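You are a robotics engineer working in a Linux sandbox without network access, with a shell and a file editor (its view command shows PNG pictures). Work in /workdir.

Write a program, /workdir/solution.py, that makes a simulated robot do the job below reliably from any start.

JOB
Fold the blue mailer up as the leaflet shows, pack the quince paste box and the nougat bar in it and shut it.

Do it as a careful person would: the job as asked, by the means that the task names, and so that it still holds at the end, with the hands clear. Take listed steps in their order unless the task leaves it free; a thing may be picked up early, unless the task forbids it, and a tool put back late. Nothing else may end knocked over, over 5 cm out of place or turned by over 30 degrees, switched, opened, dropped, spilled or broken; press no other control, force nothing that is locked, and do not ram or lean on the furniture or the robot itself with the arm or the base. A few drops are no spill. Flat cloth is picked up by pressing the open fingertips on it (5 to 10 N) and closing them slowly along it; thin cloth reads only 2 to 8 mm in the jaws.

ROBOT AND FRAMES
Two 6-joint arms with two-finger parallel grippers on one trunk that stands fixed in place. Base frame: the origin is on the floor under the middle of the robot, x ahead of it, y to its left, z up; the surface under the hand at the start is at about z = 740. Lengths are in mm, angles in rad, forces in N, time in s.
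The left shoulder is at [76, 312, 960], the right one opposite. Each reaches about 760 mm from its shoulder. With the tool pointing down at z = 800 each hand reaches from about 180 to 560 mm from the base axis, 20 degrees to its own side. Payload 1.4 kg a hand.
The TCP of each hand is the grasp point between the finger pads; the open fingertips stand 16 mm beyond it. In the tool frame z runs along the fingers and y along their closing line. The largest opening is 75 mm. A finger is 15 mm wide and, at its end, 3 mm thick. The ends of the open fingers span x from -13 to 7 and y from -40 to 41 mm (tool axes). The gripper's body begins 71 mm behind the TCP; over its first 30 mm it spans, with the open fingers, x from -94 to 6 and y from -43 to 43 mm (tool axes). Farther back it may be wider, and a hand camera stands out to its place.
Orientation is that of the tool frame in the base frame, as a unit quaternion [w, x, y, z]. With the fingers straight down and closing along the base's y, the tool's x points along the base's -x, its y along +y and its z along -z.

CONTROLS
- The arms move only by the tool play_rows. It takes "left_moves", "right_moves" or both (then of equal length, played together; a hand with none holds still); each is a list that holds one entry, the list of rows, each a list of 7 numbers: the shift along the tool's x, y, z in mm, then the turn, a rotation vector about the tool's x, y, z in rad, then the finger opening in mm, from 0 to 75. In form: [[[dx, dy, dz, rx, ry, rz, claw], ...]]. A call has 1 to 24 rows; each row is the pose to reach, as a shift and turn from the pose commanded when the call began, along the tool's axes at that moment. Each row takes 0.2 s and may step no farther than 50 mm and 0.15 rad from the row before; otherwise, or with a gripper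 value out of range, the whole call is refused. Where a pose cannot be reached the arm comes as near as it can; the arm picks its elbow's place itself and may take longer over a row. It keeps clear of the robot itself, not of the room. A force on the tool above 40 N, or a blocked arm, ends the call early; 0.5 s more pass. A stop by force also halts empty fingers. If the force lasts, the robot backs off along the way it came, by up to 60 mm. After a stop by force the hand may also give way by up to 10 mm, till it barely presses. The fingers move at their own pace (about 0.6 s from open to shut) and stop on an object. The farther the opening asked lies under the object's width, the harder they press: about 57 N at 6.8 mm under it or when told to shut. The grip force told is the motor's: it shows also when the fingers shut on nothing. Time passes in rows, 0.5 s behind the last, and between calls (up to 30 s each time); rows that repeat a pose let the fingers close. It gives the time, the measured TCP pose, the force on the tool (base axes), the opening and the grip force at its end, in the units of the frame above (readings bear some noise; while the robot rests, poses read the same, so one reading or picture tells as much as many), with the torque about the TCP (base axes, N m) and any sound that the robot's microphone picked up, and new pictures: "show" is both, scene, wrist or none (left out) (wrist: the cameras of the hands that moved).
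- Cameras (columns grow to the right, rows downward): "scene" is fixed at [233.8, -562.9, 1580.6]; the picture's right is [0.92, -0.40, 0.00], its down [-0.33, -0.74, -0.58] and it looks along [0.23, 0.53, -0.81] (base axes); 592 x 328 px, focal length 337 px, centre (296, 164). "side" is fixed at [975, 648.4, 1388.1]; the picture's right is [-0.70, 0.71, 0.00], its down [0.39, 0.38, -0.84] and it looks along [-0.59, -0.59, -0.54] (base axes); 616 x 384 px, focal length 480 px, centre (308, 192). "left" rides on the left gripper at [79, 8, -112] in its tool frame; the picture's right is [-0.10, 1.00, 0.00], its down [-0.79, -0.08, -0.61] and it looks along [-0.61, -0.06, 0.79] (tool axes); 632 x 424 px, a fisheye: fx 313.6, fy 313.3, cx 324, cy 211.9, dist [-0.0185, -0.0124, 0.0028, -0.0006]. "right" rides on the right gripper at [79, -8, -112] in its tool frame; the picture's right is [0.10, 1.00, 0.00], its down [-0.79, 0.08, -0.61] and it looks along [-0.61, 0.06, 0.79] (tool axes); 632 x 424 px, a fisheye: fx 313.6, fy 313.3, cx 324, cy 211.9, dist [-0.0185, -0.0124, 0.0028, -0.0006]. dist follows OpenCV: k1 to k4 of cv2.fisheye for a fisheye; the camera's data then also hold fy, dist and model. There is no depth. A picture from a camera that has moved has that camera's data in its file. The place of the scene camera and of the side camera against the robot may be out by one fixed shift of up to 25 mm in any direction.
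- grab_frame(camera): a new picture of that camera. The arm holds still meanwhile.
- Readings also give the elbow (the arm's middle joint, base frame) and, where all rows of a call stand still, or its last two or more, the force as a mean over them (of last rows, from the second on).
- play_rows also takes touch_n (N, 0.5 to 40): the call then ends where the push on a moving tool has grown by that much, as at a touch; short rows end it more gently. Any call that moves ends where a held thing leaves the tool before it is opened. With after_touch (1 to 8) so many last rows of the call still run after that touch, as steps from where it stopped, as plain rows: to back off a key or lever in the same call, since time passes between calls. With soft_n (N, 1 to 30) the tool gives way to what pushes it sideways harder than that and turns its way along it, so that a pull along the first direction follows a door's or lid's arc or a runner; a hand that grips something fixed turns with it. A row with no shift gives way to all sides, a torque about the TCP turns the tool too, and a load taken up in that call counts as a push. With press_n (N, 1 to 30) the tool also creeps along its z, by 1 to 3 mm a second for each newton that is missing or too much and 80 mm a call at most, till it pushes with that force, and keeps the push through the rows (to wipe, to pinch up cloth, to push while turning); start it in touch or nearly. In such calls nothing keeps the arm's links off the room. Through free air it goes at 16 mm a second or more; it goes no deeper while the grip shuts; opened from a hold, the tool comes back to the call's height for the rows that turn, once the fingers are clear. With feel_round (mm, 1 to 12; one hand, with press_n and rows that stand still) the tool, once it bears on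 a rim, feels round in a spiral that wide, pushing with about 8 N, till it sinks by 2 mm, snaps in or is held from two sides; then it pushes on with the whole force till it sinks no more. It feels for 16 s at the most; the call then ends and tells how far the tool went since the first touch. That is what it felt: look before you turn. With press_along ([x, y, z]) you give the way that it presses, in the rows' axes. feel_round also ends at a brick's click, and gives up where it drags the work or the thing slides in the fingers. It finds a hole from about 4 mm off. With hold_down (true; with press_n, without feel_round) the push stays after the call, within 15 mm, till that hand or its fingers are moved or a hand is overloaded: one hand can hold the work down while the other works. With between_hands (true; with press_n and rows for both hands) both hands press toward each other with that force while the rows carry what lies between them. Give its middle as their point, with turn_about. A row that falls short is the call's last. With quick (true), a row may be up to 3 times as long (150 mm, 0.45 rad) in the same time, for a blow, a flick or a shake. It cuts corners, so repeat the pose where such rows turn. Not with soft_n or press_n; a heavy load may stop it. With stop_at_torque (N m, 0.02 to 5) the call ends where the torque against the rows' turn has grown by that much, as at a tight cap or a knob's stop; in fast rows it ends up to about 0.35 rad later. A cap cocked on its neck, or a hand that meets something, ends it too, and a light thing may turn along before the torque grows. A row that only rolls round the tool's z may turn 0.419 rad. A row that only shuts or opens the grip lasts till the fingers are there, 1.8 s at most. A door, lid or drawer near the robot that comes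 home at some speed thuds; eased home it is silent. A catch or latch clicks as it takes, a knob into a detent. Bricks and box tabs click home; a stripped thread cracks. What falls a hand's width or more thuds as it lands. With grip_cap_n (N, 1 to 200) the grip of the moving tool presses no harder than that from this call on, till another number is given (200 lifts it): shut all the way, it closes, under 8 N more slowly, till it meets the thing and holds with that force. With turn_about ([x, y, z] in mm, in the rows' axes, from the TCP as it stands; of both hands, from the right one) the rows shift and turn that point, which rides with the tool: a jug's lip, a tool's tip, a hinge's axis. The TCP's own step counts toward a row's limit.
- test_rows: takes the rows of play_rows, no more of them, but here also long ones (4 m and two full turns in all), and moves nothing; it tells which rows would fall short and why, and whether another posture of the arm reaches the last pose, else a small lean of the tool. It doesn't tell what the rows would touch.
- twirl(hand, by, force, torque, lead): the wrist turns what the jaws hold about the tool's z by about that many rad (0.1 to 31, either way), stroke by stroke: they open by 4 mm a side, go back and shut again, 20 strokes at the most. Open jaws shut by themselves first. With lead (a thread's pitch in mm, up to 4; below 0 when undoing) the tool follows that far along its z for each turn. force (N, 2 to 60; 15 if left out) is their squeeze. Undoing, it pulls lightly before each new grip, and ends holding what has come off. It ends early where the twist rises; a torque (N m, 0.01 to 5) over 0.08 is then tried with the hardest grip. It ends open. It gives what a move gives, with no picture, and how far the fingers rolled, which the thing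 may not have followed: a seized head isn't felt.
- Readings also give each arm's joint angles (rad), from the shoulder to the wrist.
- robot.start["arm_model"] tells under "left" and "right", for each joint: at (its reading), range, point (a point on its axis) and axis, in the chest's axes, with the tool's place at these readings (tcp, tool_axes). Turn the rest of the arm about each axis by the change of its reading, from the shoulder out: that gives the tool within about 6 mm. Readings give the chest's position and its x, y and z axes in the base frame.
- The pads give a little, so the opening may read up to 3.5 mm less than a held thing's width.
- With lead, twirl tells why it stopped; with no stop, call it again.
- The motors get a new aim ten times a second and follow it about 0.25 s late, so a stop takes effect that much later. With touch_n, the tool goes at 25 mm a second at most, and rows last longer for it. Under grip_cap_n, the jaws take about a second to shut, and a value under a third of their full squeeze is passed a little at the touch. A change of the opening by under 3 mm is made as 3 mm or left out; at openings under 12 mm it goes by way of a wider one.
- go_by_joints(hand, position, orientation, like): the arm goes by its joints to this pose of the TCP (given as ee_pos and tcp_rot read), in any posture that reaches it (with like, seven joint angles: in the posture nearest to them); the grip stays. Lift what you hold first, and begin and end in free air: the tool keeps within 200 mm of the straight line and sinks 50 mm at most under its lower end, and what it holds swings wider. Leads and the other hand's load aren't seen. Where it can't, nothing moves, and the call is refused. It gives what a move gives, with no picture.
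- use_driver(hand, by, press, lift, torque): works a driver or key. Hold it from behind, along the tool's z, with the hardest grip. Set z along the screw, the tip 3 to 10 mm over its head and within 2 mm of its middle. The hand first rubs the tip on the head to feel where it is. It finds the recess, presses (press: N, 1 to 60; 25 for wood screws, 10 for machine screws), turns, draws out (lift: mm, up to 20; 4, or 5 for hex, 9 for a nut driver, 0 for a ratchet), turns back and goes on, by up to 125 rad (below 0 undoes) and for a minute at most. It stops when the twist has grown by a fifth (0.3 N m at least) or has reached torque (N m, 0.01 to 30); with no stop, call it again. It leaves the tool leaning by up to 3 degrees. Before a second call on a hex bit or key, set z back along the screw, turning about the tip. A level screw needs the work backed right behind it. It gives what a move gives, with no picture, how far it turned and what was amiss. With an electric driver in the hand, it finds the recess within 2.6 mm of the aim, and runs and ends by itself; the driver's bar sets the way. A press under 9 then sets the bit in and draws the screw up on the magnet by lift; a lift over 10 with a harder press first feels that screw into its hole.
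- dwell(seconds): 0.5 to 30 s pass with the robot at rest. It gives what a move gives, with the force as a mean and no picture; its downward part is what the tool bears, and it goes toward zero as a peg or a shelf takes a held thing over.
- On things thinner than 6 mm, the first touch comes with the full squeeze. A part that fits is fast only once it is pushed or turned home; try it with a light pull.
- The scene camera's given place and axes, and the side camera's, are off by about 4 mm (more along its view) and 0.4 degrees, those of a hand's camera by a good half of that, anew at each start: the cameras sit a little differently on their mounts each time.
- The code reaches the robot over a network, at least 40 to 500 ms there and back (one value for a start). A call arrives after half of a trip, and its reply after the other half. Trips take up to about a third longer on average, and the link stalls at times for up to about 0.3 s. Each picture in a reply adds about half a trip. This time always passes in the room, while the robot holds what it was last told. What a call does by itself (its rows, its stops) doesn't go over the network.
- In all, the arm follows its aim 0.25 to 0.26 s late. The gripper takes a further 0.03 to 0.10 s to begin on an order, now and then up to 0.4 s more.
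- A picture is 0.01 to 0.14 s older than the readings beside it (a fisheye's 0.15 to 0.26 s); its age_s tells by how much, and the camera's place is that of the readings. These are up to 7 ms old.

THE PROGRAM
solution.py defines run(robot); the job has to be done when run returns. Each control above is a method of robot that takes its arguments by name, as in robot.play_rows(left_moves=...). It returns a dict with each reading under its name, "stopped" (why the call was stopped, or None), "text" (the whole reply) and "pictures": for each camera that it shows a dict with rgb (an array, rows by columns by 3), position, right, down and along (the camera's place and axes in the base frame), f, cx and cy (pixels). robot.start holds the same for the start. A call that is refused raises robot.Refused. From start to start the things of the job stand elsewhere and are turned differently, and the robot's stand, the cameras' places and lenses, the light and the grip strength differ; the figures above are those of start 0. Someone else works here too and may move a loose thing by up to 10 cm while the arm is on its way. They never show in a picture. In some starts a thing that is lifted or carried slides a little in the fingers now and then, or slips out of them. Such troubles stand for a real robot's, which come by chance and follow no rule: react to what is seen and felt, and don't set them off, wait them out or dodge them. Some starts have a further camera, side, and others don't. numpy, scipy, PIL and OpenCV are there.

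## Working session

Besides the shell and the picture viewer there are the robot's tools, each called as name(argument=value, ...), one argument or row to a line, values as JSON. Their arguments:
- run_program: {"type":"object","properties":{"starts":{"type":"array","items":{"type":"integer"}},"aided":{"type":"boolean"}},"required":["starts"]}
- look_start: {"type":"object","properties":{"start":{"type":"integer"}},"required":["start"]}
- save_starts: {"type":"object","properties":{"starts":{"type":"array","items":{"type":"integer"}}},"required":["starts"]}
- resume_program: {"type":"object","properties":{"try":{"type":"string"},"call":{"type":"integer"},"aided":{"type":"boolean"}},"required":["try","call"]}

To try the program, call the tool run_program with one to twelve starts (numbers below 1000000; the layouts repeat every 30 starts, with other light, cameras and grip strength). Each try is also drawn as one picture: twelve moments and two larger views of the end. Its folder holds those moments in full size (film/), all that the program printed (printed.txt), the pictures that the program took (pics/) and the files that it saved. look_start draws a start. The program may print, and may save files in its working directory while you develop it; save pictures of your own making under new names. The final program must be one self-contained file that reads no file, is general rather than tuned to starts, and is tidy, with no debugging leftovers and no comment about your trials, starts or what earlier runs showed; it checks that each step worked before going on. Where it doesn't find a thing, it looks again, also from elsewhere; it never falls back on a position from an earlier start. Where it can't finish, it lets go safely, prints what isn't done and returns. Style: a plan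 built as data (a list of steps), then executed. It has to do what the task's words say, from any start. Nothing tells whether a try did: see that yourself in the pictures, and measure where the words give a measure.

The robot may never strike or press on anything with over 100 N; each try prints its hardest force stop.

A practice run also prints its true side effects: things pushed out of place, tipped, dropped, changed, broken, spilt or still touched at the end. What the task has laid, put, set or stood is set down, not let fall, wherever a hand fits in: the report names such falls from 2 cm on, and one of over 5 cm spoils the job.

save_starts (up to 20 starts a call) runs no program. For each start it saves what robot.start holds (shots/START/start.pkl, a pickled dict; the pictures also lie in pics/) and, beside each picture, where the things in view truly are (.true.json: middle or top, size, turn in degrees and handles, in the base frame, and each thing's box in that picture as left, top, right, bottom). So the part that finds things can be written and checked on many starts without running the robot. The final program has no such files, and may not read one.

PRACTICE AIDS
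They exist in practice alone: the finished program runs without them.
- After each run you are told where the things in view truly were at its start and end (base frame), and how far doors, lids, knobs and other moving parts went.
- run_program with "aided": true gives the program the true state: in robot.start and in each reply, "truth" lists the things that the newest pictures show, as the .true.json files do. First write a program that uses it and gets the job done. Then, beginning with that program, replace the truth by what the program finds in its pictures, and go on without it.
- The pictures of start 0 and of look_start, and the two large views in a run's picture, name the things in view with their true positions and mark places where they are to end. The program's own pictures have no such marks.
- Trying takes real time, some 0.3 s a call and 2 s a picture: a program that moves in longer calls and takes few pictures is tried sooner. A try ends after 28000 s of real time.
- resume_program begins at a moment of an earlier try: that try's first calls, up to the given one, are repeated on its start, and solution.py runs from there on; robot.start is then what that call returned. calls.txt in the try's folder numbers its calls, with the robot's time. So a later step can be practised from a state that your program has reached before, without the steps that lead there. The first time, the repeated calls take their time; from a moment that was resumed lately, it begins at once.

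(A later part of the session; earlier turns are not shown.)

```bash
cd /workdir; cat src/g_sides.py; cat dev/build.py dev/harness.py dev/o.sh dev/tr.py dev/sh.py dev/ed.py; ls runs | tail -30
```

```text
# ---------------------------------------------------------------- ears and side walls

SIDE_STATION = (405, 0, -90)
WALL_HOME = {'outer wall': 90, 'wall top': 82, 'inner wall': 98, 'front ear': 90, 'back ear': 90}
WALL_SPRUNG = {'outer wall': 51, 'wall top': 48, 'inner wall': 52}

# The ear's angle, the fingertip's reach from the crease and its height, and the way the hand tilts.
EAR_PATHS = {
    'back': ((0, 42, 21, 0), (25, 41, 21, -10), (50, 38, 22, -20), (75, 31, 23, -32), (95, 28, 23, -44),
             (120, 34, 19, -46), (140, 40, 16, -48), (154, 43, 14, -48)),
    'front': ((0, 44, 27, -30), (28, 44, 27, -30), (55, 42, 27, -15), (90, 33, 27, 0), (120, 33, 27, 5),
              (140, 36, 27, 8), (154, 38, 27, 10)),
}

# The direction of the fingertip from the outer wall's crease, its distance from it, and the hand's lean.
WALL_LIFT = ((8, 108, 54), (20, 104, 54), (33, 100, 52), (45, 97, 50), (58, 95, 44), (70, 93, 38), (82, 92, 32), (89, 92, 28))

# The inner fingertip's x and z, the hand's lean, its opening, and its push inward and downward.
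WALL_BREAK = ((92, 93, 26, 0, 2, 0), (85, 89, 24, 20, 2.5, 1), (77, 79, 20, 34, 2, 2), (72, 63, 15, 38, 2, 3.5))
WALL_ROLL = ((67, 51, 10, 38, 1.5, 3), (65, 40, 5, 36, 1, 3), (66, 28, 0, 34, 0, 2), (66, 15, 0, 34, 0, 1))


def hold_for(job, hand):
    """Hold the mailer at the side station with the other hand."""
    holder = OTHER[hand]
    if f'{holder} outer wall' in job.locked and f'{hand} outer wall' not in job.locked:
        hold_side_wall(job, holder)
    else:
        hold_front(job, holder)
    carry(job, holder, SIDE_STATION)
    job.rig.move(holder, Way(push=down(10)), Way())
    job.look()


def fold_ear(job, hand, end):
    """Push an ear round with the shut fingers, so far that it springs back to square."""
    hold_for(job, hand)
    if end == 'back' and job.mailer.folds['back'] < 72:
        right_back_wall(job, hand)
    rig, side, name = job.rig, job.side(hand), f'{hand} {end} ear'
    sign, tilt_and_roll = (1, (55, 85)) if end == 'back' else (-1, (43, 0))

    def behind(angle, reach, z, toward, newtons=0.0):
        along, across = np.array([cos(angle), -sign * sin(angle), 0]), np.array([sin(angle), sign * cos(angle), 0])
        point = (95, 59 * sign, z) + reach * along + (5 if end == 'back' and angle > 110 else 7) * across
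        return Way(side.slanted(point, toward, *tilt_and_roll), push=-newtons * side.vector(*across), pace=8)

    now = min(job.mailer.folds[name], 85)
    path = [stage for stage in EAR_PATHS[end] if stage[0] > now - 10]
    entry = behind(now - 22, 42, *path[0][2:])
    job.unsure = {name: (-40, 120), end: (60, 100)}
    rig.travel(hand, raised(pose(None, side.vector(70, 0, 0)) @ entry.T, 45), opening=0)
    rig.move(hand, Way(drawn_back(entry.T, 35), pace=15), entry)
    rig.follow(hand, [behind(*stage, 0.8) for stage in path + path[-1:]], 0.5)
    rig.wait(5)
    job.mailer.folds[name] = 92
    rig.move(hand, *(behind(*stage) for stage in path[::-1] if stage[0] > 70))
    let_go(job, hand)


def right_back_wall(job, hand):
    """Push the back wall forward again by the lid's wing, if the ears have pressed it back."""
    def at(x, y):
        return job.side(hand).slanted((x, y, 125), 0, 50)

    job.rig.travel(hand, at(180, 140), opening=0)
    job.rig.move(hand, at(122, 140), Way(at(122, 48), pace=8), Way(rows=10), Way(at(122, 90), pace=4), Way(at(180, 95), pace=25))
    job.mailer.folds['back'] = 83
    job.go_home(hand)


def fold_side(job, hand):
    """Raise a side wall, roll its inner wall over the ears, and press its tabs home."""
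    hold_for(job, hand)
    if job.mailer.folds['back'] < 80:
        right_back_wall(job, hand)
    rig, side, y = job.rig, job.side(hand), -10

    def fork(x, z, lean, opening=0, pitch=25):
        return side.upright((x, y, z), 90, pitch, lean, (4, opening / 2 + 1.5, 15.5))

    def named(folds):
        return {f'{hand} {name}': angle for name, angle in folds.items()}

    job.unsure = {name: (0, 100) for name in named(WALL_SPRUNG)}
    level = tilt(job, OTHER[hand], 4)
    rig.travel(hand, fork(255, 70, 54, 0, 15), opening=0)
    rig.move(hand, fork(248, 25, 54, 0, 15), Way(fork(240, 9, 54, 0, 15), pace=4), fork(208, 7, 54, 0, 15), Way(),
             squeeze=FULL_GRIP)
    rig.move(OTHER[hand], level, Way(push=down(10)))
    rig.move(hand, *(Way(fork(98.3 + r * cos(a), CARD / 2 + r * sin(a), lean, 0, np.interp(a, (0, 60), (15, 25))),
                         push=0.7 * side.vector(-sin(a), 0, cos(a)), pace=8) for a, r, lean in WALL_LIFT))
    job.mailer.folds.update(named(WALL_SPRUNG))
    for path, gain in ((WALL_BREAK, 0.7), (WALL_ROLL, 0.3)):
        rig.follow(hand, [Way(fork(x, z, lean, opening), opening, side.vector(-inward, 0, -downward), 4, 3)
                          for x, z, lean, opening, inward, downward in path], gain)
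        job.arms[hand].bias = np.zeros(6)
    rig.heard = ''
    rig.move(hand, Way(on_side_wall(side, y, 17, 25), 9, FREE, rows=5), Way(opening=0, rows=3))
    for newtons in (8, 16, 22, 28):
        if rig.heard.count('click') < 2:
            rig.press(hand, down(newtons), squeeze=14)
    if 'click' in rig.heard:
        job.unsure = {}
        job.mailer.folds.update(named(WALL_HOME), front=89, back=89)
        job.locked |= {'back', *named(WALL_HOME)}
    let_go(job, hand)


"""build.py final | build.py [from=RUN:STEP] [first=N] [last=N] [v=A-B] [show=wrist|both] [x=extra.py]"""
import sys,glob,pickle,base64,zlib
src=''.join(open(f).read() for f in sorted(glob.glob('/workdir/src/[a-z]_*.py')))
if sys.argv[1:]!=['final']:
    a=dict(x.split('=') for x in sys.argv[1:]);cfg=dict(state=None,first=0,last=int(a.get('last',99)),verbose=(),tries=int(a.get('tries',0)),show=a.get('show','wrist'))
    if 'v' in a: lo,_,hi=a['v'].partition('-');cfg['verbose']=range(int(lo),int(hi or lo)+1)
    if 'from' in a:
        r,s=a['from'].split(':');s=int(s);r,_,st=r.partition('.');d=glob.glob(f'/workdir/runs/{int(r):03d}_start{st or "*"}')[0];cfg['state']=pickle.load(open(d+'/ck.pkl','rb'))[s];cfg['first']=int(a.get('first',s))
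        print('resume',d.split('/')[-1],'call',cfg['state']['D']['n'])
    src+=open('/workdir/dev/harness.py').read()+(open(a['x']).read() if 'x' in a else '')+f'\nCONFIG={base64.b64encode(zlib.compress(pickle.dumps(cfg)))!r}\n'
compile(src,'solution.py','exec');open('/workdir/solution.py','w').write(src)


# ================= dev harness (not part of the final program)
import pickle, base64, zlib, traceback, sys, time
np.set_printoptions(precision=1, suppress=True, linewidth=170)
LONG={'F':'front','B':'back','L':'lid','T':'flap'}
for _s in HANDS: LONG.update({_s[0]+k:_s+' '+v for k,v in dict(fe='front ear',be='back ear',O='outer wall',T='wall top',I='inner wall',W='wing').items()})
SHORT={v:k for k,v in LONG.items()}
TRUE={'front wall':'front','back wall':'back','tuck flap':'flap','left lid wing':'left wing','right lid wing':'right wing'}
OUT=[];LOG=[];CK={};D=dict(gauge=np.eye(4),n=0,ang={},M=None,told={},items={},tilt=0,verbose=False)
def fm(v,d=0): return '('+','.join(f'{x:.{d}f}'.replace('-0','0') if abs(x)<.5 and not d else f'{x:.{d}f}' for x in v)+')'
def print(*a): OUT.append(f"{D['n']} "+' '.join(str(x) for x in a))
def take_truth(r):
    tr=r.get('truth',[]);m=[t for t in tr if t['name']=='blue mailer']
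    for t in tr:
        if t['name'][0] in 'qn': D['items'][t['name']]=t
    parts={TRUE.get(t['name'][12:],t['name'][12:]):t for t in tr if 'now' in t}
    for k,t in parts.items(): D['ang'][k]=t['now']
    if not m: return
    m=m[0];a=m['yaw'];c=np.array(m['centre']);num=a*3600;den=3600
    for k,t in parts.items():
        if 'ear' in k or 'wing' in k: continue
        w=PANELS[k][2]
        for p in(t['pivot'],t['centre']):
            d=np.array(p)-c;e=wrapped(np.degrees(np.arctan2(d[1],d[0])-np.arctan2(w[1],w[0]))-a)
            if abs(e)<2: num+=(d[0]**2+d[1]**2)*(a+e);den+=d[0]**2+d[1]**2
    D['M']=spot(D['gauge']@on_table(c[0],c[1],num/den));D['tilt']=m['tilt']
    for k,kid,sg in(('back','back ear',1),('front','front ear',-1),('lid','wing',1)):
        for h in HANDS:
            if k not in parts and f'{h} {kid}' in parts:
                x=rz(-a)@parts[f'{h} {kid}']['axis']*-SIGN[h]*sg
                D['ang'][k]=(np.degrees(np.arctan2(x[2],x[1]*sg))+90)%360-90-(D['ang'].get('back',0) if k=='lid' else 0)
def changes():
    c={k:v for k,v in D['ang'].items() if abs(v-D['told'].get(k,0))>1.9};D['told'].update(c)
    return ' '.join(f'{SHORT[k]}{v:.0f}' for k,v in c.items())+(f" tilt{D['tilt']:.0f}" if D['tilt']>1 else '')
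def plain(x):
    if isinstance(x,Item): return ('ITEM',x.name)
    if isinstance(x,Mailer): return ('MAILER',x.M,dict(x.folds))
    if isinstance(x,dict): return {plain(k):plain(v) for k,v in x.items()}
    if isinstance(x,(list,set)): return type(x)(plain(v) for v in x)
    return x
def unplain(x):
    if isinstance(x,tuple) and x and isinstance(x[0],str) and x[0]=='ITEM': return QUINCE if x[1][0]=='q' else NOUGAT
    if isinstance(x,tuple) and x and isinstance(x[0],str) and x[0]=='MAILER': return Mailer(x[1],x[2])
    if isinstance(x,dict): return {unplain(k):unplain(v) for k,v in x.items()}
    if isinstance(x,(list,set)): return type(x)(unplain(v) for v in x)
    return x
class Spy:
    def __init__(s,robot): s.r=robot;s.start=robot.start;s.Refused=robot.Refused
    def __getattr__(s,name):
        def f(**kw):
            if name=='play_rows' and D['verbose']: kw['show']=D['verbose']
            r=getattr(s.r,name)(**kw);D['n']+=1;D['t']=r.get('t',D.get('t',0));take_truth(r)
            e={k:v for k,v in r.items() if k not in('pictures','text','truth')}
            e['pictures']={c:{k:v for k,v in p.items() if k!='rgb'} for c,p in r.get('pictures',{}).items()}
            e.update(n=D['n'],true=(D['M'],dict(D['ang'])),items=dict(D['items']));LOG.append(e)
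            for k in r:
                if any(w in k for w in('leant','heard','stopped in')): print('  !',k[:7],str(r[k])[:14])
            return r
        return f
def wrap(cls,name,after):
    old=getattr(cls,name)
    def new(self,*a,**k):
        r=old(self,*a,**k);after(self,r,*a,**k);return r
    setattr(cls,name,new)
def after_call(rig,r,*a,**k):
    LOG[-1].update(T={h:x.T for h,x in rig.arms.items()},cam={h:x.camera(x.q,x.error) for h,x in rig.arms.items() if x.mount is not None},belief=plain(D['job'].mailer))
def after_move(rig,r,ways,*a,**k):
    if 'room' in D: print('  ROOM',*D.pop('room'))
    LOG[-1]['rows']=D.pop('rows')
    if D['verbose'] and D['M'] is not None:
        M=on_table(*D['M']);o=[]
        for h in ways:
            x=rig.arms[h];s=Side(h,M);p=s.tip_of(x.T)
            o.append(f"{h[0]}{fm(p)} e{fm(p-s.tip_of(x.goal))} F{fm(np.array(LOG[-1].get(h+'_mean force',LOG[-1][h+'_contact_force']))@M[:3,:3]*[SIGN[h],1,1])} o{x.opening:.0f}")
        m=fm(D['M']) if abs(D['M']-D.get('toldM',0)).max()>2 else '';c=changes()
        if m: D['toldM']=D['M']
        if c or m or any(rig.arms[h].push.any() for h in ways): print(*o,'|',m,c)
def after_look(job,r,*a,**k):
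    LOG[-1]['belief']=LOG[max(-2,-len(LOG))]['belief']=plain(job.mailer)
    if D['M'] is None: return
    e=spot(job.mailer.M)-D['M'];e[2]=wrapped(e[2]);bad={SHORT[k]:f'{job.mailer.folds[k]:.0f}/{v:.0f}' for k,v in D['ang'].items() if abs(job.mailer.folds[k]-v)>6}
    new={k:v for k,v in bad.items() if k not in D.get('bad',())};D['bad']=bad;bad=new
    if bad or abs(e).max()>3.5: print('look',fm(e),*[k+v for k,v in bad.items()])
def after_spot(job,r,item,*a,**k):
    t=D['items'].get(item.name)
    if not r: print('   no',item.name[:6])
    elif t:
        e=spot(job.items[item])-spot(D['gauge']@on_table(*t['centre'][:2],t['yaw']));e[2]=wrapped(2*e[2])/2
        if abs(e).max()>8 or D['verbose']: print('  ',item.name[:6],'err',fm(e))
def after_cmd(arm,C,T,push):
    r=room(arm.hand,T)
    if r<D.get('room',(1.5,))[0]: D['room']=(round(r),arm.hand,fm(np.degrees(ik(arm.hand,T)[0])),fm(T[:3,3]))
    D.setdefault('rows',[]).append((arm.hand,T,arm.grip))
wrap(Arm,'command_for',after_cmd)
wrap(Rig,'call',after_call);wrap(Rig,'move_all',after_move);wrap(Job,'look',after_look);wrap(Job,'spot_item',after_spot)
wrap(Job,'sight_blank',lambda job,r,h:r or print('   bad sighting',h))
def run(robot):
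    cfg=pickle.loads(zlib.decompress(base64.b64decode(CONFIG)));job=D['job']=Job(Spy(robot));t0=time.time()
    try:
        if cfg['state']:
            st=cfg['state'];job.__dict__.update(unplain(st['job']));D.update(st['D'])
            if 'gauge' not in st['D']: D['gauge']=job.mailer.M@inv(on_table(*D['M']))
            for h in HANDS: job.arms[h].__dict__.update(st['arms'][h])
        for i in range(cfg['first'],min(cfg['last']+1,len(PLAN))+1):
            CK[i]=dict(job=plain({k:v for k,v in job.__dict__.items() if k not in('rig','arms')}),arms={h:dict(a.__dict__) for h,a in job.arms.items()},D=plain({k:D[k] for k in('n','ang','M','told','items','gauge')}))
            if i>cfg['last'] or i==len(PLAN): print('END');break
            D['verbose']=cfg['show'] if i in cfg['verbose'] else False
            if cfg.get('tries'): PLAN[i].tries=cfg['tries']+2*(PLAN[i].action is pry_front)
            ok=carry_out(job,PLAN[i]);extra=''
            if PLAN[i].action is calibrate and ok:
                m=job.fit_arms();extra=f'misfit {np.median(m):.1f} {m.max():.1f} err '+(fm(wrapped(spot(job.mailer.M)-D['M']),1) if D['M'] is not None else '')
                if D['M'] is not None: D['gauge']=job.mailer.M@inv(on_table(*D['M']))@D['gauge'];D['M']=spot(job.mailer.M)
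            print(f'[{i}]',PLAN[i].action.__name__,'' if ok else 'FAILED',changes() if D['M'] is not None else '',extra)
            if not ok: break
    except Exception:
        print('CRASH',traceback.format_exc()[-900:])
    finally:
        print(f"t={D.get('t',0):.0f} real={time.time()-t0:.0f}")
        pickle.dump(LOG,open('log.pkl','wb'));pickle.dump(CK,open('ck.pkl','wb'));open('out.txt','w').write('\n'.join(OUT)+'\n')
#!/bin/bash
# o.sh N : compact out.txt of the last N runs (verbose move lines left out)
for d in $(ls -d /workdir/runs/* | tail -${1:-1}); do echo; echo "== $(basename $d)"; grep -v '^[0-9]* [lr](' $d/out.txt | sed -E 's/\] [a-z_]+ +/] /; s/ +/ /g; s/! heard click, click/CC/; s/ $//' | cut -c1-${2:-130} | tr '\n' ';'; done; echo
# tr.py run from to panel... : true angles and model clearances per call
from dry import *
a=sys.argv[1:];last=None
for e in load(a[0],False):
    if int(a[1])<=e['n']<=int(a[2]) and 't' in e and 'left_opening' in e:
        m=Mailer(on_table(*e['true'][0])).folded(e['true'][1])
        s=' '.join([f"{k}{e['true'][1][LONG[k]]:.1f}" for k in a[3:]]+[f'{h[0]}:{k}/{v[1]}{v[0]:.0f}' for h in HANDS for k,v in clearances(points(h,e['T'][h],e[h+'_opening']),m,7).items()])
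        if s!=last: print(e['n'],round(e['t']),s)
        last=s
# sh.py run cols scale [cam[:from-to,..]]... [crop=l,t,r,b] [o=belief|true]
from lib import *
a=sys.argv[1:];L={e['n']:e for e in load(a[0])};ims=[];crop=None;ov=None
for sp in a[3:]:
    if sp.startswith('crop='): crop=list(map(int,sp[5:].split(','))) if sp[5:] else None;continue
    if sp.startswith('o='): ov=sp[2:];continue
    cs,_,r=sp.partition(':');idx=[]
    for part in (r or '0-9999').split(','):
        lo,_,hi=part.partition('-');idx+=[i for i in L if int(lo)<=i<=int(hi or lo)]
    for i in idx:
        for c,p in L[i]['pictures'].items():
            if c==cs or (cs=='w' and c in HANDS):
                e=L[i];v=View(p,e['cam'].get(c,camera_pose(p)))
                m=None if not ov else Mailer(*e['belief'][1:]) if ov[0]=='b' else Mailer(on_table(*e['true'][0])).folded(e['true'][1])
                im=overlay(v,m)
                if crop: im=im[crop[1]:crop[3],crop[0]:crop[2]]
                k=float(a[2]);im=cv2.resize(im,None,fx=k,fy=k,interpolation=cv2.INTER_CUBIC if k>1 else cv2.INTER_AREA)
                cv2.putText(im,f'{i}{c[:2]}',(2,14),0,.5,(255,0,0),2);ims.append(im)
tile(ims,int(a[1]));print(len(ims))
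import glob
def sub(*pairs):
    """sub(old, new, (from, upto), new, ...) in whichever src file holds old"""
    if len(pairs)%2: pairs=pairs[1:]
    S={f:open(f).read() for f in glob.glob('/workdir/src/[a-z]_*.py')}
    for a,b in zip(pairs[::2],pairs[1::2]):
        k=a[0] if isinstance(a,tuple) else a
        fs=[f for f in S for _ in range(S[f].count(k))];assert len(fs)==1,(k,fs)
        s=S[fs[0]]
        if isinstance(a,tuple): i=s.index(a[0]);j=s.index(a[1],i+1) if a[1] else len(s);s=s[:i]+b+s[j:]
        else: s=s.replace(a,b)
        S[fs[0]]=s
    for f in S: open(f,'w').write(S[f])
046_start13
047_start13
048_start13
049_start13
050_start13
051_start13
052_start13
053_start13
054_start12
055_start12
056_start12
057_start12
058_start12
059_start0
059_start12
059_start4
059_start7
060_start31
060_start32
060_start34
060_start43
060_start47
060_start53
061_start31
061_start33
061_start34
061_start35
061_start45
061_start47
061_start51
```

```bash
cd /workdir; cat src/b_vision.py; cat dev/lib.py; cat dev/dry.py; cat dev/h2.py
```

```text
# ---------------------------------------------------------------- seeing

def ramp(value, zero, one):
    return np.clip((value - zero) / (one - zero), 0, 1)


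def camera_pose(picture):
    axes = np.array([picture['right'], picture['down'], picture['along']]).T
    return pose(Rotation.from_matrix(axes).as_matrix(), picture['position'])


class View:
    """A picture with its lens, the pose T of its camera, and maps of what is card and what is background."""

    def __init__(self, picture, T):
        self.T, self.nearest = T, 0
        self.f = np.array([picture['f'], picture.get('fy', picture['f'])], float)
        self.c = np.array([picture['cx'], picture['cy']], float) - 0.5
        self.dist = picture['dist'] if picture.get('model') == 'fisheye' else None
        self.rgb = np.asarray(picture['rgb'], np.float32)
        tint = self.rgb[..., 2] - self.rgb[..., 0]
        blue = ramp(tint / (self.rgb.sum(-1) + 30), 0.08, 0.2)
        self.layers = np.dstack([tint, blue, (1 - blue) * ramp(self.rgb[..., 0] - tint, 80, 120)])

    def radius(self, angle):
        if self.dist is None:
            return np.tan(np.minimum(angle, 1.5))
        angle = np.minimum(angle, 1.6)
        return angle * np.polyval([*self.dist[::-1], 1], angle ** 2)

    def project(self, points, T=None):
        p = apply(inv(self.T if T is None else T), points)
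        r = np.maximum(np.linalg.norm(p[..., :2], axis=-1, keepdims=True), 1e-9)
        return p[..., :2] / r * self.radius(np.arctan2(r, p[..., 2:])) * self.f + self.c

    def rays(self, pixels):
        d = (pixels - self.c) / self.f
        r = np.maximum(np.linalg.norm(d, axis=-1, keepdims=True), 1e-9)
        angles = np.linspace(0, 1.5, 400)
        angle = np.interp(r, self.radius(angles), angles)
        return np.concatenate([d / r * np.sin(angle), np.cos(angle)], -1) @ self.T[:3, :3].T


def sample(image, pixels):
    if not pixels.size:
        return np.zeros(pixels.shape[:-1] + image.shape[2:], np.float32)
    return cv2.remap(image, pixels.astype(np.float32), None, cv2.INTER_LINEAR)


def grid(xs, ys, z):
    return np.stack(np.broadcast_arrays(xs[:, None], ys[None, :], z), -1)


class Blank:
    """The flat blank as a map of panel numbers, and points along the panels' rims and on their faces."""
    HALF = 320

    def __init__(self):
        self.map = np.full((4 * self.HALF, 4 * self.HALF), -1, np.int32)
        rim = []
        for number, (*_, outline) in enumerate(PANELS.values()):
            corners = np.array(outline, float)
            cv2.fillPoly(self.map, [np.round(2 * (corners + self.HALF)).astype(np.int32)], number)
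            for a, b in zip(corners, np.roll(corners, -1, 0)):
                length = np.linalg.norm(b - a)
                way, count = (b - a) / length, int(length // 6)
                rim += [(number, *(a + (b - a) * (i + 0.5) / count), CARD / 2, way[1], -way[0], 0) for i in range(count)]
        rim = np.array(rim)
        self.panel, self.point, self.normal = rim[:, 0].astype(int), rim[:, 1:4], rim[:, 4:]
        self.cut = self.panel_at(self.point + self.normal) < 0
        faces = grid(np.arange(-225.0, 230, 15), np.arange(-115.0, 295, 15), CARD).reshape(-1, 3)
        self.faces = faces[self.panel_at(faces) >= 0]

    def panel_at(self, points):
        cell = np.clip(np.round(2 * (points[..., :2] + self.HALF)), 0, len(self.map) - 1).astype(int)
        return self.map[cell[..., 1], cell[..., 0]]

    def depth(self, frames, eye, rays, level=CARD / 2):
        """How far each ray from the eye goes before it meets card, at a level within its thickness."""
        starts = np.einsum('pji,pj->pi', frames[:, :3, :3], eye - frames[:, :3, 3])[:, None]
        ways = rays @ frames[:, :3, :3]
        lengths = (level - starts[..., 2]) / (ways[..., 2] + 1e-12)
        met = self.panel_at(starts + ways * lengths[..., None]) == np.arange(len(frames))[:, None]
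        return np.where(met & (lengths > 0), lengths, np.inf).min(0)


BLANK = Blank()


def placed(frames, panels, points):
    return np.einsum('nij,nj->ni', frames[panels, :3, :3], points) + frames[panels, :3, 3]


@dataclass
class Edges:
    """Rim points found in a view: their panels, places on the flat blank, pixels and normals in the picture."""
    panel: np.ndarray
    point: np.ndarray
    pixel: np.ndarray
    normal: np.ndarray
    offset: np.ndarray
    missing: np.ndarray

    def errors(self, view, frames, T):
        return ((view.project(placed(frames, self.panel, self.point), T) - self.pixel) * self.normal).sum(1)


def expected_edges(view, frames):
    """The rim points that a view should show: as outline against the background, or as brown strip against card."""
    eye, axes = view.T[:3, 3], frames[BLANK.panel, :3, :3]
    middle = placed(frames, BLANK.panel, BLANK.point)
    outward, face = np.einsum('nij,nj->ni', axes, BLANK.normal), axes[:, :, 2]
    pixel = view.project(middle)
    normal = (view.project(middle + np.cross(face, outward)) - pixel)[:, ::-1] * [1, -1]
    normal *= np.sign((normal * (view.project(middle + outward) - pixel)).sum(1, keepdims=True))
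    normal /= np.linalg.norm(normal, axis=1, keepdims=True) + 1e-9
    rise = ((view.project(middle + face * CARD / 2) - pixel) * normal).sum(1)
    brown = BLANK.cut & (((eye - middle) * outward).sum(1) > 0)
    point = BLANK.point + np.outer(np.sign(rise) * ~brown, [0, 0, CARD / 2])
    pixel = pixel + normal * (abs(rise) * ~brown)[:, None]
    flank = np.minimum(abs(rise) * brown, 5) + 2
    inside, outside = (np.isfinite(BLANK.depth(frames, eye, view.rays(pixel + way * normal * (flank + 1)[:, None])))
                       for way in (-1, 1))
    sight = placed(frames, BLANK.panel, point) + 0.4 * outward - eye
    distance = np.linalg.norm(sight, axis=1)
    shown = np.minimum(*(BLANK.depth(frames, eye, sight / distance[:, None], z) for z in (0, CARD))) > distance - 2
    shown &= distance > view.nearest
    shown &= inside & (~outside | (flank > 2.6)) & ((pixel > 4) & (pixel < np.array(view.rgb.shape[1::-1]) - 5)).all(1)
    return BLANK.panel[shown], point[shown], pixel[shown], normal[shown], flank[shown], outside[shown]


def find_edges(view, frames, reach):
    """Look for each expected rim point within so many pixels across its edge."""
    panel, point, pixel, normal, flank, strip = expected_edges(view, frames)
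    offsets = np.arange(-reach, reach + 0.1, 0.5 if reach < 8 else 1)

    def across(shifts):
        return sample(view.layers, pixel[:, None] + shifts[..., None] * normal[:, None])

    inner, middle, outer = (across(offsets + way * flank[:, None]) for way in (-1, 0, 1))
    sides = np.minimum(inner[..., 0], outer[..., 0])
    strength = inner[..., 1] * np.where(strip[:, None], outer[..., 1] * (sides - middle[..., 0]) / (abs(sides) + 15),
                                        outer[..., 2] * (inner[..., 0] - outer[..., 0]) / (abs(inner[..., 0]) + 15))
    best = np.argmax(np.minimum(strength, 1) * (1 - 0.4 * abs(offsets) / reach), 1)
    found = strength[np.arange(len(best)), best] > 0.45
    window = np.outer(2 * flank, np.linspace(-1, 1, 17))
    tint = across(offsets[best, None] + window)[..., 0]
    high, low = tint[:, :9].max(1, keepdims=True), tint.min(1, keepdims=True) - 1e-3
    dip = ramp(tint, 0.75 * high + 0.25 * low, 0.25 * high + 0.75 * low)
    offset = offsets[best] + np.where(strip, (dip * window).sum(1) / (dip.sum(1) + 1e-6), (8.5 - dip.sum(1)) * flank / 4)
    plain = np.minimum(np.minimum(inner, outer), middle)[:, len(offsets) // 2, 1:].max(1) > 0.5
    return Edges(panel[found], point[found], (pixel + offset[:, None] * normal)[found], normal[found], offset[found],
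                 panel[plain & ~found])


def agreement(views, mailer, reach):
    """A score for how well the views bear out a state of the mailer."""
    frames = mailer.frames()
    found = [find_edges(view, frames, reach) for view in views]
    return sum((1 / (1 + (e.offset / reach) ** 2)).sum() - 0.7 * len(e.missing) for e in found)


def solve(errors, x, spreads, noise, outlier):
    """One robust Gauss-Newton step from x, for unknowns with normal priors. Gives them and their covariance."""
    start = errors(x)
    slopes = np.array([errors(x + step) - start for step in np.diag(spreads) * 1e-3]).T * 1e3
    x = x / spreads
    start = start - slopes @ x
    for width in outlier * np.array([4, 2, 1, 1, 1]):
        weighted = slopes.T / (1 + ((start + slopes @ x) / width) ** 2) / noise ** 2
        covariance = np.linalg.inv(weighted @ slopes + np.eye(len(x)))
        x = -covariance @ weighted @ start
    return x * spreads, covariance * np.outer(spreads, spreads)


def fit_camera(view, mailer, reaches):
    """Move a view's camera till the mailer's edges fit. Gives the covariance of its twist and the edges."""
    frames, given, x = mailer.frames(), view.T, np.zeros(6)
    for reach in reaches:
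        edges = find_edges(view, frames, reach)
        x, covariance = solve(lambda x: edges.errors(view, frames, given @ untwist(x)), x,
                              np.repeat([20, 0.07], 3), max(1.2, reach / 3), max(0.6, reach / 6))
        view.T = given @ untwist(x)
    return covariance, edges


def fit_mailer(views, mailer, creases, reaches):
    """Adjust the mailer's place and the named creases till its edges fit."""
    count = 3 + len(creases)
    spreads = np.r_[20, 20, 10, np.full(len(creases), 5), np.full(3 * len(views), 0.002)]

    def changed(x):
        folds = {name: mailer.folds[name] + change for name, change in zip(creases, x[3:])}
        return Mailer(on_table(*(spot(mailer.M) + x[:3])), {**mailer.folds, **folds})

    def errors(x):
        frames = changed(x).frames()
        return np.concatenate([e.errors(view, frames, view.T @ pose(turn(wobble)))
                               for view, e, wobble in zip(views, found, x[count:].reshape(-1, 3))])

    best = np.zeros(len(spreads))
    for reach in reaches:
        found = [find_edges(view, changed(best).frames(), reach) for view in views]
        best = solve(errors, best, spreads, max(1.6, reach / 2), max(0.8, reach / 4))[0]
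    return changed(best)


def scan_crease(views, mailer, name, low, high):
    """Try the angles of one crease, and keep the one that fits best."""
    now = mailer.folds[name]
    angles = [now, *np.arange(low, high + 1, 2.5 if name in ('back', 'lid') else 5)]
    best = max(angles, key=lambda a: agreement(views, mailer.folded({name: a}), 3) - 0.02 * abs(a - now))
    return mailer.folded({name: best})


def search_mailer(views, folds, near, span, swing):
    """The place, within span and swing of a spot, where most of the mailer falls on blue."""
    cell, rim = 5, 62
    points = placed(Mailer(np.eye(4), folds).frames(), BLANK.panel_at(BLANK.faces), BLANK.faces)
    levels = np.round((points[:, 2] - CARD) / 10).astype(int)
    size = 2 * int(span / cell) + 1
    steps = cell * np.arange(-(size // 2) - rim, size // 2 + rim + 1.0)
    maps = {level: sum(sample(0.3 * view.layers[..., 1] - view.layers[..., 2],
                              view.project(grid(near[0] + steps, near[1] + steps, TABLE + CARD + 10.0 * level)))
                       for view in views) for level in set(levels)}
    places = []
    for yaw in near[2] + np.arange(-swing, swing + 1, 2):
        cells = np.round((points @ rz(yaw).T)[:, :2] / cell).astype(int) + rim
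        score = sum(maps[level][i:i + size, j:j + size] for (i, j), level in zip(cells, levels))
        i, j = np.unravel_index(score.argmax(), score.shape)
        places.append((score[i, j], near[0] + steps[i + rim], near[1] + steps[j + rim], yaw))
    return Mailer(on_table(*max(places)[1:]), dict(folds))


def colours(view):
    """Maps of what in a view has the table's colour, is orange, or is pale."""
    red, green, blue = np.moveaxis(cv2.GaussianBlur(view.rgb, (0, 0), 0.8) + 10, -1, 0)
    warmth, paleness, lit = np.log(red / green), np.log(blue / green), ramp(red, 75, 95)
    yellow = (lit > 0.5) & (warmth > -0.05) & (warmth < 0.33) & (paleness < -0.45)
    usual = np.median([warmth[yellow], paleness[yellow]], axis=1) if yellow.any() else (0.15, -0.8)
    orange = lit * ramp(warmth - usual[0], 0.14, 0.28)
    pale = lit * (1 - orange) * ramp(paleness / usual[1], 0.7, 0.5)
    return np.dstack([lit - orange - pale, orange, pale])


def search_item(view, item, near, span, cell, floor=TABLE):
    """The best match for an item within span of a spot: its score (1 at best) and its pose."""
    length, width, height = item.size
    steps = np.arange(-span - 90.0, span + 91, cell)
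    cells = grid(near[0] + steps, near[1] + steps, floor + height)
    table, orange, pale, blue = np.moveaxis(sample(np.dstack([colours(view), view.layers[..., 1]]), view.project(cells)), -1, 0)
    eye = view.T[:3, 3] - (near[0], near[1], floor)
    side_face = eye * height / eye[2] * (span < 200)
    offsets = cell * np.arange(-(90 // cell), 90 // cell + 1)
    matches = []
    for yaw in np.arange(0, 180, cell * 1.5):
        beyond = [(abs((grid(offsets, offsets, 0) - share * side_face) @ rz(yaw))[..., :2] - (length / 2, width / 2)).max(2)
                  for share in (0, 0.5, 1)]
        core, beyond = ramp(beyond[0], -6, -10), np.min(beyond, 0)
        within = ramp(beyond, cell / 2, -cell / 2)
        score = sum(cv2.filter2D(layer, -1, part / part.sum()) / 3 for part, layer in (
            (core, pale - table - blue),
            (within - core, (orange if item.orange else pale - orange) - table - blue),
            (ramp(beyond, 16, 12) - within, table + blue - orange - pale)))
        score = np.where(np.outer(abs(steps) <= span, abs(steps) <= span), score, -1)
        i, j = np.unravel_index(score.argmax(), score.shape)
        matches.append((score[i, j], *cells[i, j, :2], yaw))
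    return max(matches)[0], on_table(*max(matches)[1:])


import sys,glob,json,pickle,os,time
from PIL import Image
for _f in sorted(glob.glob('/workdir/src/[a-z]_*.py')): exec(compile(open(_f).read(),_f,'exec'))
np.set_printoptions(precision=1,suppress=True,linewidth=170)
TP=json.load(open('/workdir/dev/true_pose.json'))
def truepose(s): x,y,a=TP[s%30];return on_table(x,y,np.degrees(a))
def rundir(n):
    r,_,st=str(n).partition('.');return glob.glob(f'/workdir/runs/{int(r):03d}_start{st or "*"}')[0]
def load(n,pics=True):
    d=rundir(n);log=pickle.load(open(d+'/log.pkl','rb'))
    fs={c:sorted(glob.glob(f'{d}/pics/*_{c}.png')) for c in('left','right','scene','side')}
    for c in fs: fs[c]=fs[c][len(fs[c])-sum(c in e['pictures'] for e in log):]
    for e in log if pics else ():
        for c,p in e['pictures'].items():
            p['rgb']=cv2.imdecode(p['jpg'],1)[...,::-1] if 'jpg' in p else np.array(Image.open(fs[c].pop(0)).convert('RGB'))
    return log
def tile(ims,cols,scale=1,out='/workdir/dev/m.png'):
    h=max(i.shape[0] for i in ims);w=max(i.shape[1] for i in ims)
    W=np.zeros((h*((len(ims)+cols-1)//cols),w*cols,3),np.uint8)
    for i,im in enumerate(ims): W[i//cols*h:i//cols*h+im.shape[0],i%cols*w:i%cols*w+im.shape[1]]=im
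    if scale!=1: W=cv2.resize(W,None,fx=scale,fy=scale,interpolation=cv2.INTER_AREA if scale<1 else cv2.INTER_CUBIC)
    Image.fromarray(W).save(out)
LONG={'F':'front','B':'back','L':'lid','T':'flap'}
for _s in HANDS: LONG.update({_s[0]+k:_s+' '+v for k,v in dict(fe='front ear',be='back ear',O='outer wall',T='wall top',I='inner wall',W='wing').items()})
SHORT={v:k for k,v in LONG.items()}
def overlay(v,m,tag='',reach=3):
    im=((v.rgb/255.)**.8*255).astype(np.uint8).copy()
    if m is not None:
        fr=m.frames()
        for p in expected_edges(v,fr)[2]: cv2.circle(im,tuple(np.round(p).astype(int).tolist()),1,(255,0,0),-1)
        e=find_edges(v,fr,reach)
        for p in e.pixel-e.offset[:,None]*e.normal: cv2.circle(im,tuple(np.round(p).astype(int).tolist()),1,(0,255,0),-1)
    if v.dist is not None: im=im[::-1,::-1].copy()
    cv2.putText(im,tag,(2,16),0,.6,(255,0,0),2);return im
if os.path.exists('/workdir/dev/m.png'): os.remove('/workdir/dev/m.png')
"""Offline geometry: clearance of hands to card, and a dry run of steps."""
from lib import *
from scipy.spatial import cKDTree, ConvexHull
unit=lambda v:np.asarray(v,float)/np.linalg.norm(v)
def box(x0,x1,y0,y1,z0,z1): return np.array([[x,y,z] for x in(x0,x1) for y in(y0,y1) for z in(z0,z1)],float)
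def cyl(a,b,r,n=10,m=2):
    a=np.array(a,float);b=np.array(b,float);d=unit(b-a);u=unit(np.cross(d,[.3,.5,.8]));v=np.cross(d,u);t=np.arange(n)*2*np.pi/n
    return (np.linspace(a,b,m)[:,None]+r*(np.outer(np.cos(t),u)+np.outer(np.sin(t),v))).reshape(-1,3)
SEC=[(15.5,-4,3),(8,-12.7,4.5),(0,-22,6),(-20,-45,12),(-37,-70,17),(-48,-95,20),(-71,-95,20)]
def hand_parts(o):
    P=[('tip' if z0>10 else 'fin',np.array([[x,s*(o/2+y),z] for z,xa,t in((z0,x0,t0),(z1,x1,t1)) for x in(xa,7) for y in(0,t)],float)) for s in(1,-1) for (z0,x0,t0),(z1,x1,t1) in zip(SEC,SEC[1:])]
    return P+[('body',box(-94,6,-43,43,-101,-71)),('motor',cyl([-44,0,-101],[-44,0,-200],33)),('cam',box(62,100,-25,25,-140,-98)),('stalk',cyl([-20,0,-130],[79,0,-130],8))]
def surf(V,step):
    out=[V]
    for t in ConvexHull(V,qhull_options='QJ').simplices:
        a,b,c=V[t];n=int(max(np.linalg.norm(a-b),np.linalg.norm(a-c),np.linalg.norm(b-c))/step*1.5)+1
        i,j=np.meshgrid(np.arange(n+1),np.arange(n+1));k=i+j<=n;out.append(a+np.outer(i[k]/n,b-a)+np.outer(j[k]/n,c-a))
    p=np.vstack(out);return np.vstack([V,p[np.unique(np.round(p/step),axis=0,return_index=True)[1]]])
_P=[(n,surf(V,{'tip':2.5,'fin':5}.get(n,8)),np.sign(V[:,1].mean())*(n in('tip','fin'))) for n,V in hand_parts(0)]
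HP=np.vstack([p for n,p,s in _P]);HN=np.concatenate([[n]*len(p) for n,p,s in _P]);HS=np.concatenate([[s]*len(p) for n,p,s in _P])
def arm_parts(h,T,m=2):
    P,A,_=chain(h,ik(h,T)[0])
    return [('fore',cyl(P[2]+unit(np.cross(P[3]-P[2],A[2]))*45,P[3],33,10,m)),('w3',cyl(P[3]-A[3]*45,P[3]+A[3]*45,33,10,m)),('w4',cyl(P[4]-A[4]*88,P[4]+A[4]*30,36,10,m))]
AN=np.r_[HN,['fore']*90,['w3']*90,['w4']*90]
def points(h,T,o): return np.vstack([apply(T,HP+np.outer(HS,[0,o/2,0]))]+[V for n,V in arm_parts(h,T,9)])
def poly_dist(p,poly):
    a=np.array(poly,float);b=np.roll(a,-1,0);d=b-a
    w=p[:,None,:2]-a;t=np.clip((w*d).sum(-1)/(d*d).sum(-1),0,1);e=np.linalg.norm(w-t[...,None]*d,axis=-1).min(1)
    ins=(((a[:,1]>p[:,1:2])!=(b[:,1]>p[:,1:2]))&(p[:,:1]<a[:,0]+d[:,0]*(p[:,1:2]-a[:,1])/np.where(d[:,1]==0,1e-9,d[:,1]))).sum(1)%2==1
    return np.where(ins,-e,e)
def clearances(pts,m,lim=25,skip=()):
    out={}
    for (k,(*_,poly)),F in zip(PANELS.items(),m.frames()):
        if k in skip: continue
        l=apply(inv(F),pts);near=np.nonzero((abs(l[:,2]-1.5)<lim+1.5)&(l[:,:2]>np.min(poly,0)-lim).all(1)&(l[:,:2]<np.max(poly,0)+lim).all(1))[0]
        if len(near):
            e=poly_dist(l[near],poly);z=np.maximum(abs(l[near,2]-1.5)-2,0);d=np.where((e<0)&(z==0),e,np.hypot(np.maximum(e,0),z))
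            if d.min()<lim: out[SHORT.get(k,k)]=(d.min(),AN[near[d.argmin()]])
    return out
def state(st,**k): return Mailer(on_table(*st)).folded({LONG[a]:v for a,v in k.items()})
EARS=dict(F=89,B=88,lfe=90,lbe=90,rfe=90,rbe=90);RW=dict(EARS,rO=90,rT=82,rI=98);BOX=dict(RW,lO=90,lT=82,lI=98)
def draw(hands,m,views=((-90,0),(0,0),(-90,90)),size=330,span=520):
    tris=[]
    for (k,(*_,poly)),F in zip(PANELS.items(),inv(m.M)@m.frames()):
        V=apply(F,[(x,y,1.5) for x,y in poly]);c=V.mean(0)
        tris+=[(np.array([c,a,b]),(70,190,220) if 'ear' in k or 'wing' in k else (70,130,220)) for a,b in zip(V,np.roll(V,-1,0))]
    for h,(T,o) in hands.items():
        for n,V in [(n,apply(T,V)) for n,V in hand_parts(o)]+arm_parts(h,T):
            V=apply(inv(m.M),V);tris+=[(V[t],(200,90,80) if h=='right' else (90,180,90)) for t in ConvexHull(V,qhull_options='QJ').simplices]
    ims=[]
    for az,el in views:
        e=rz(az)@ry(-el);im=np.full((size,size,3),255,np.uint8);zb=np.full((size,size),-1e9)
        for t,col in tris:
            n=np.cross(t[1]-t[0],t[2]-t[0]);ln=np.linalg.norm(n)
            if ln<1e-6: continue
            p=(t-[0,0,110])@e;u=np.c_[p[:,1],-p[:,2]]*size/span+size/2
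            A=np.c_[u,np.ones(3)];k=np.zeros((size,size),np.uint8);cv2.fillConvexPoly(k,np.round(u*16).astype(np.int32),1,shift=4);yy,xx=np.nonzero(k)
            z=np.clip(np.c_[xx,yy,xx*0+1]@np.linalg.lstsq(A,p[:,0],rcond=1e-4)[0],p[:,0].min(),p[:,0].max());k=z>zb[yy,xx]
            zb[yy[k],xx[k]]=z[k];im[yy[k],xx[k]]=np.array(col)*(.5+.5*abs(n@unit([.3,-.5,.8]))/ln)
        ims.append(im)
    return ims
class DryRig(Rig):
    def __init__(s,job):
        s.job,s.heard,s.n,s.shots=job,'',0,{}
        st=pickle.load(open('/workdir/shots/0/start.pkl','rb'));s.arms={h:Arm(h,st) for h in HANDS}
        for h,a in s.arms.items(): a.goal=HOME[h];a.q=ik(h,a.goal)[0];a.grip=a.opening=0
    def call(s,*a,**k): pass
    def resync(s,h): pass
    def view(s,c): pass
    def move_all(s,ways,squeeze=None):
        paths={h:s.arms[h].rows(ways[h]) for h in ways};s.n+=1;worst={};rm=(99,);apart=999;pts={h:points(h,a.goal,a.opening) for h,a in s.arms.items()};s.heard+='click'
        N=max(map(len,paths.values()))
        for i in range(N):
            for h,p in paths.items():
                a=s.arms[h];T,o,a.push=p[min(i,len(p)-1)]
                if o!=a.grip: a.opening=a.grip=o
                for u in (.5,1) if gap(a.goal,T)[0]>15 else (1,):
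                    U=between(a.goal,T,u);pts[h]=points(h,U,a.opening);rm=min(rm,(round(room(h,U)),h[0],i))
                    for k,v in clearances(pts[h],s.job.mailer,12).items():
                        if v[0]<worst.get(h[0]+':'+k,(99,))[0]: worst[h[0]+':'+k]=(*v,i)
                a.goal=T;a.q=ik(h,T)[0]
            apart=min(apart,cKDTree(pts['left'][::3]).query(pts['right'][::3])[0].min())
        s.shots[s.n]=({h:(a.goal,a.opening) for h,a in s.arms.items()},Mailer(s.job.mailer.M,dict(s.job.mailer.folds)))
        import inspect;fr=[f for f in inspect.stack() if '/src/' in f.filename and f.function not in('move','travel','press','go_home','follow')][0]
        if worst or rm[0]<8 or apart<50: print(s.n,f'{fr.function}:{fr.lineno}',f'ROOM{rm}' if rm[0]<8 else '',f'APART{apart:.0f}' if apart<50 else '',*[f'{k}/{v[1]}{v[0]:.0f}@{v[2]}' for k,v in worst.items()],f'of{N}')
class DryJob(Job):
    def __init__(s,m):
        global Rig
        real,Rig=Rig,lambda robot:DryRig(s);Job.__init__.__globals__['Rig']=Rig;Job.__init__(s,None);Rig=Job.__init__.__globals__['Rig']=real;s.mailer=m
    def look(s,*a,**k): return 0
    def spot_item(s,*a,**k): return True
import lib
def _pinch(job,hand,what,thickness=3): job.arms[hand].opening=thickness
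lib.check_pinch=_pinch
from dry import *
import lib,io,contextlib
lib.search_item=lambda *a:(1,None)
lib.still_held=lambda *a:None
job=DryJob(state(FRONT_STATION,F=13));job.items={QUINCE:on_table(390,440,30),NOUGAT:on_table(390,-440,100)}
def _pick(job,item,hand,ps):
    P=job.items[item];w=best_grasp(item,hand,P,ps)[1];T=Side(hand,P).upright((0,0,4),*w);job.loads[hand]=[T];job.rig.travel(hand,raised(T,12),opening=item.size[1]);return w[:2]
lib.pick=_pick
for i,s in list(enumerate(PLAN))[6:]:
    print('==',i)
    if i==9: job.mailer.folds['right wing']=-5
    if i==15: job.mailer.folds['lid']=6
    if i==7: job.mailer.folds['front']=30
    if i==13: job.mailer.folds['back']=72
    o=io.StringIO()
    with contextlib.redirect_stdout(o): s.action(job,*s.arguments)
    for l in o.getvalue().splitlines():
        if 'ROOM' in l or 'APART' in l or 'approach' in l or str(i) in sys.argv[1:] and 'carry' not in l and 'hold_' not in l: print(l[:150 if str(i) in sys.argv[1:] or 'approach' in l else 50])
    if i==13: job.mailer.folds['back']=85
pickle.dump({k:(h,(m.M,m.folds)) for k,(h,m) in job.rig.shots.items()},open('shots.pkl','wb'))
```

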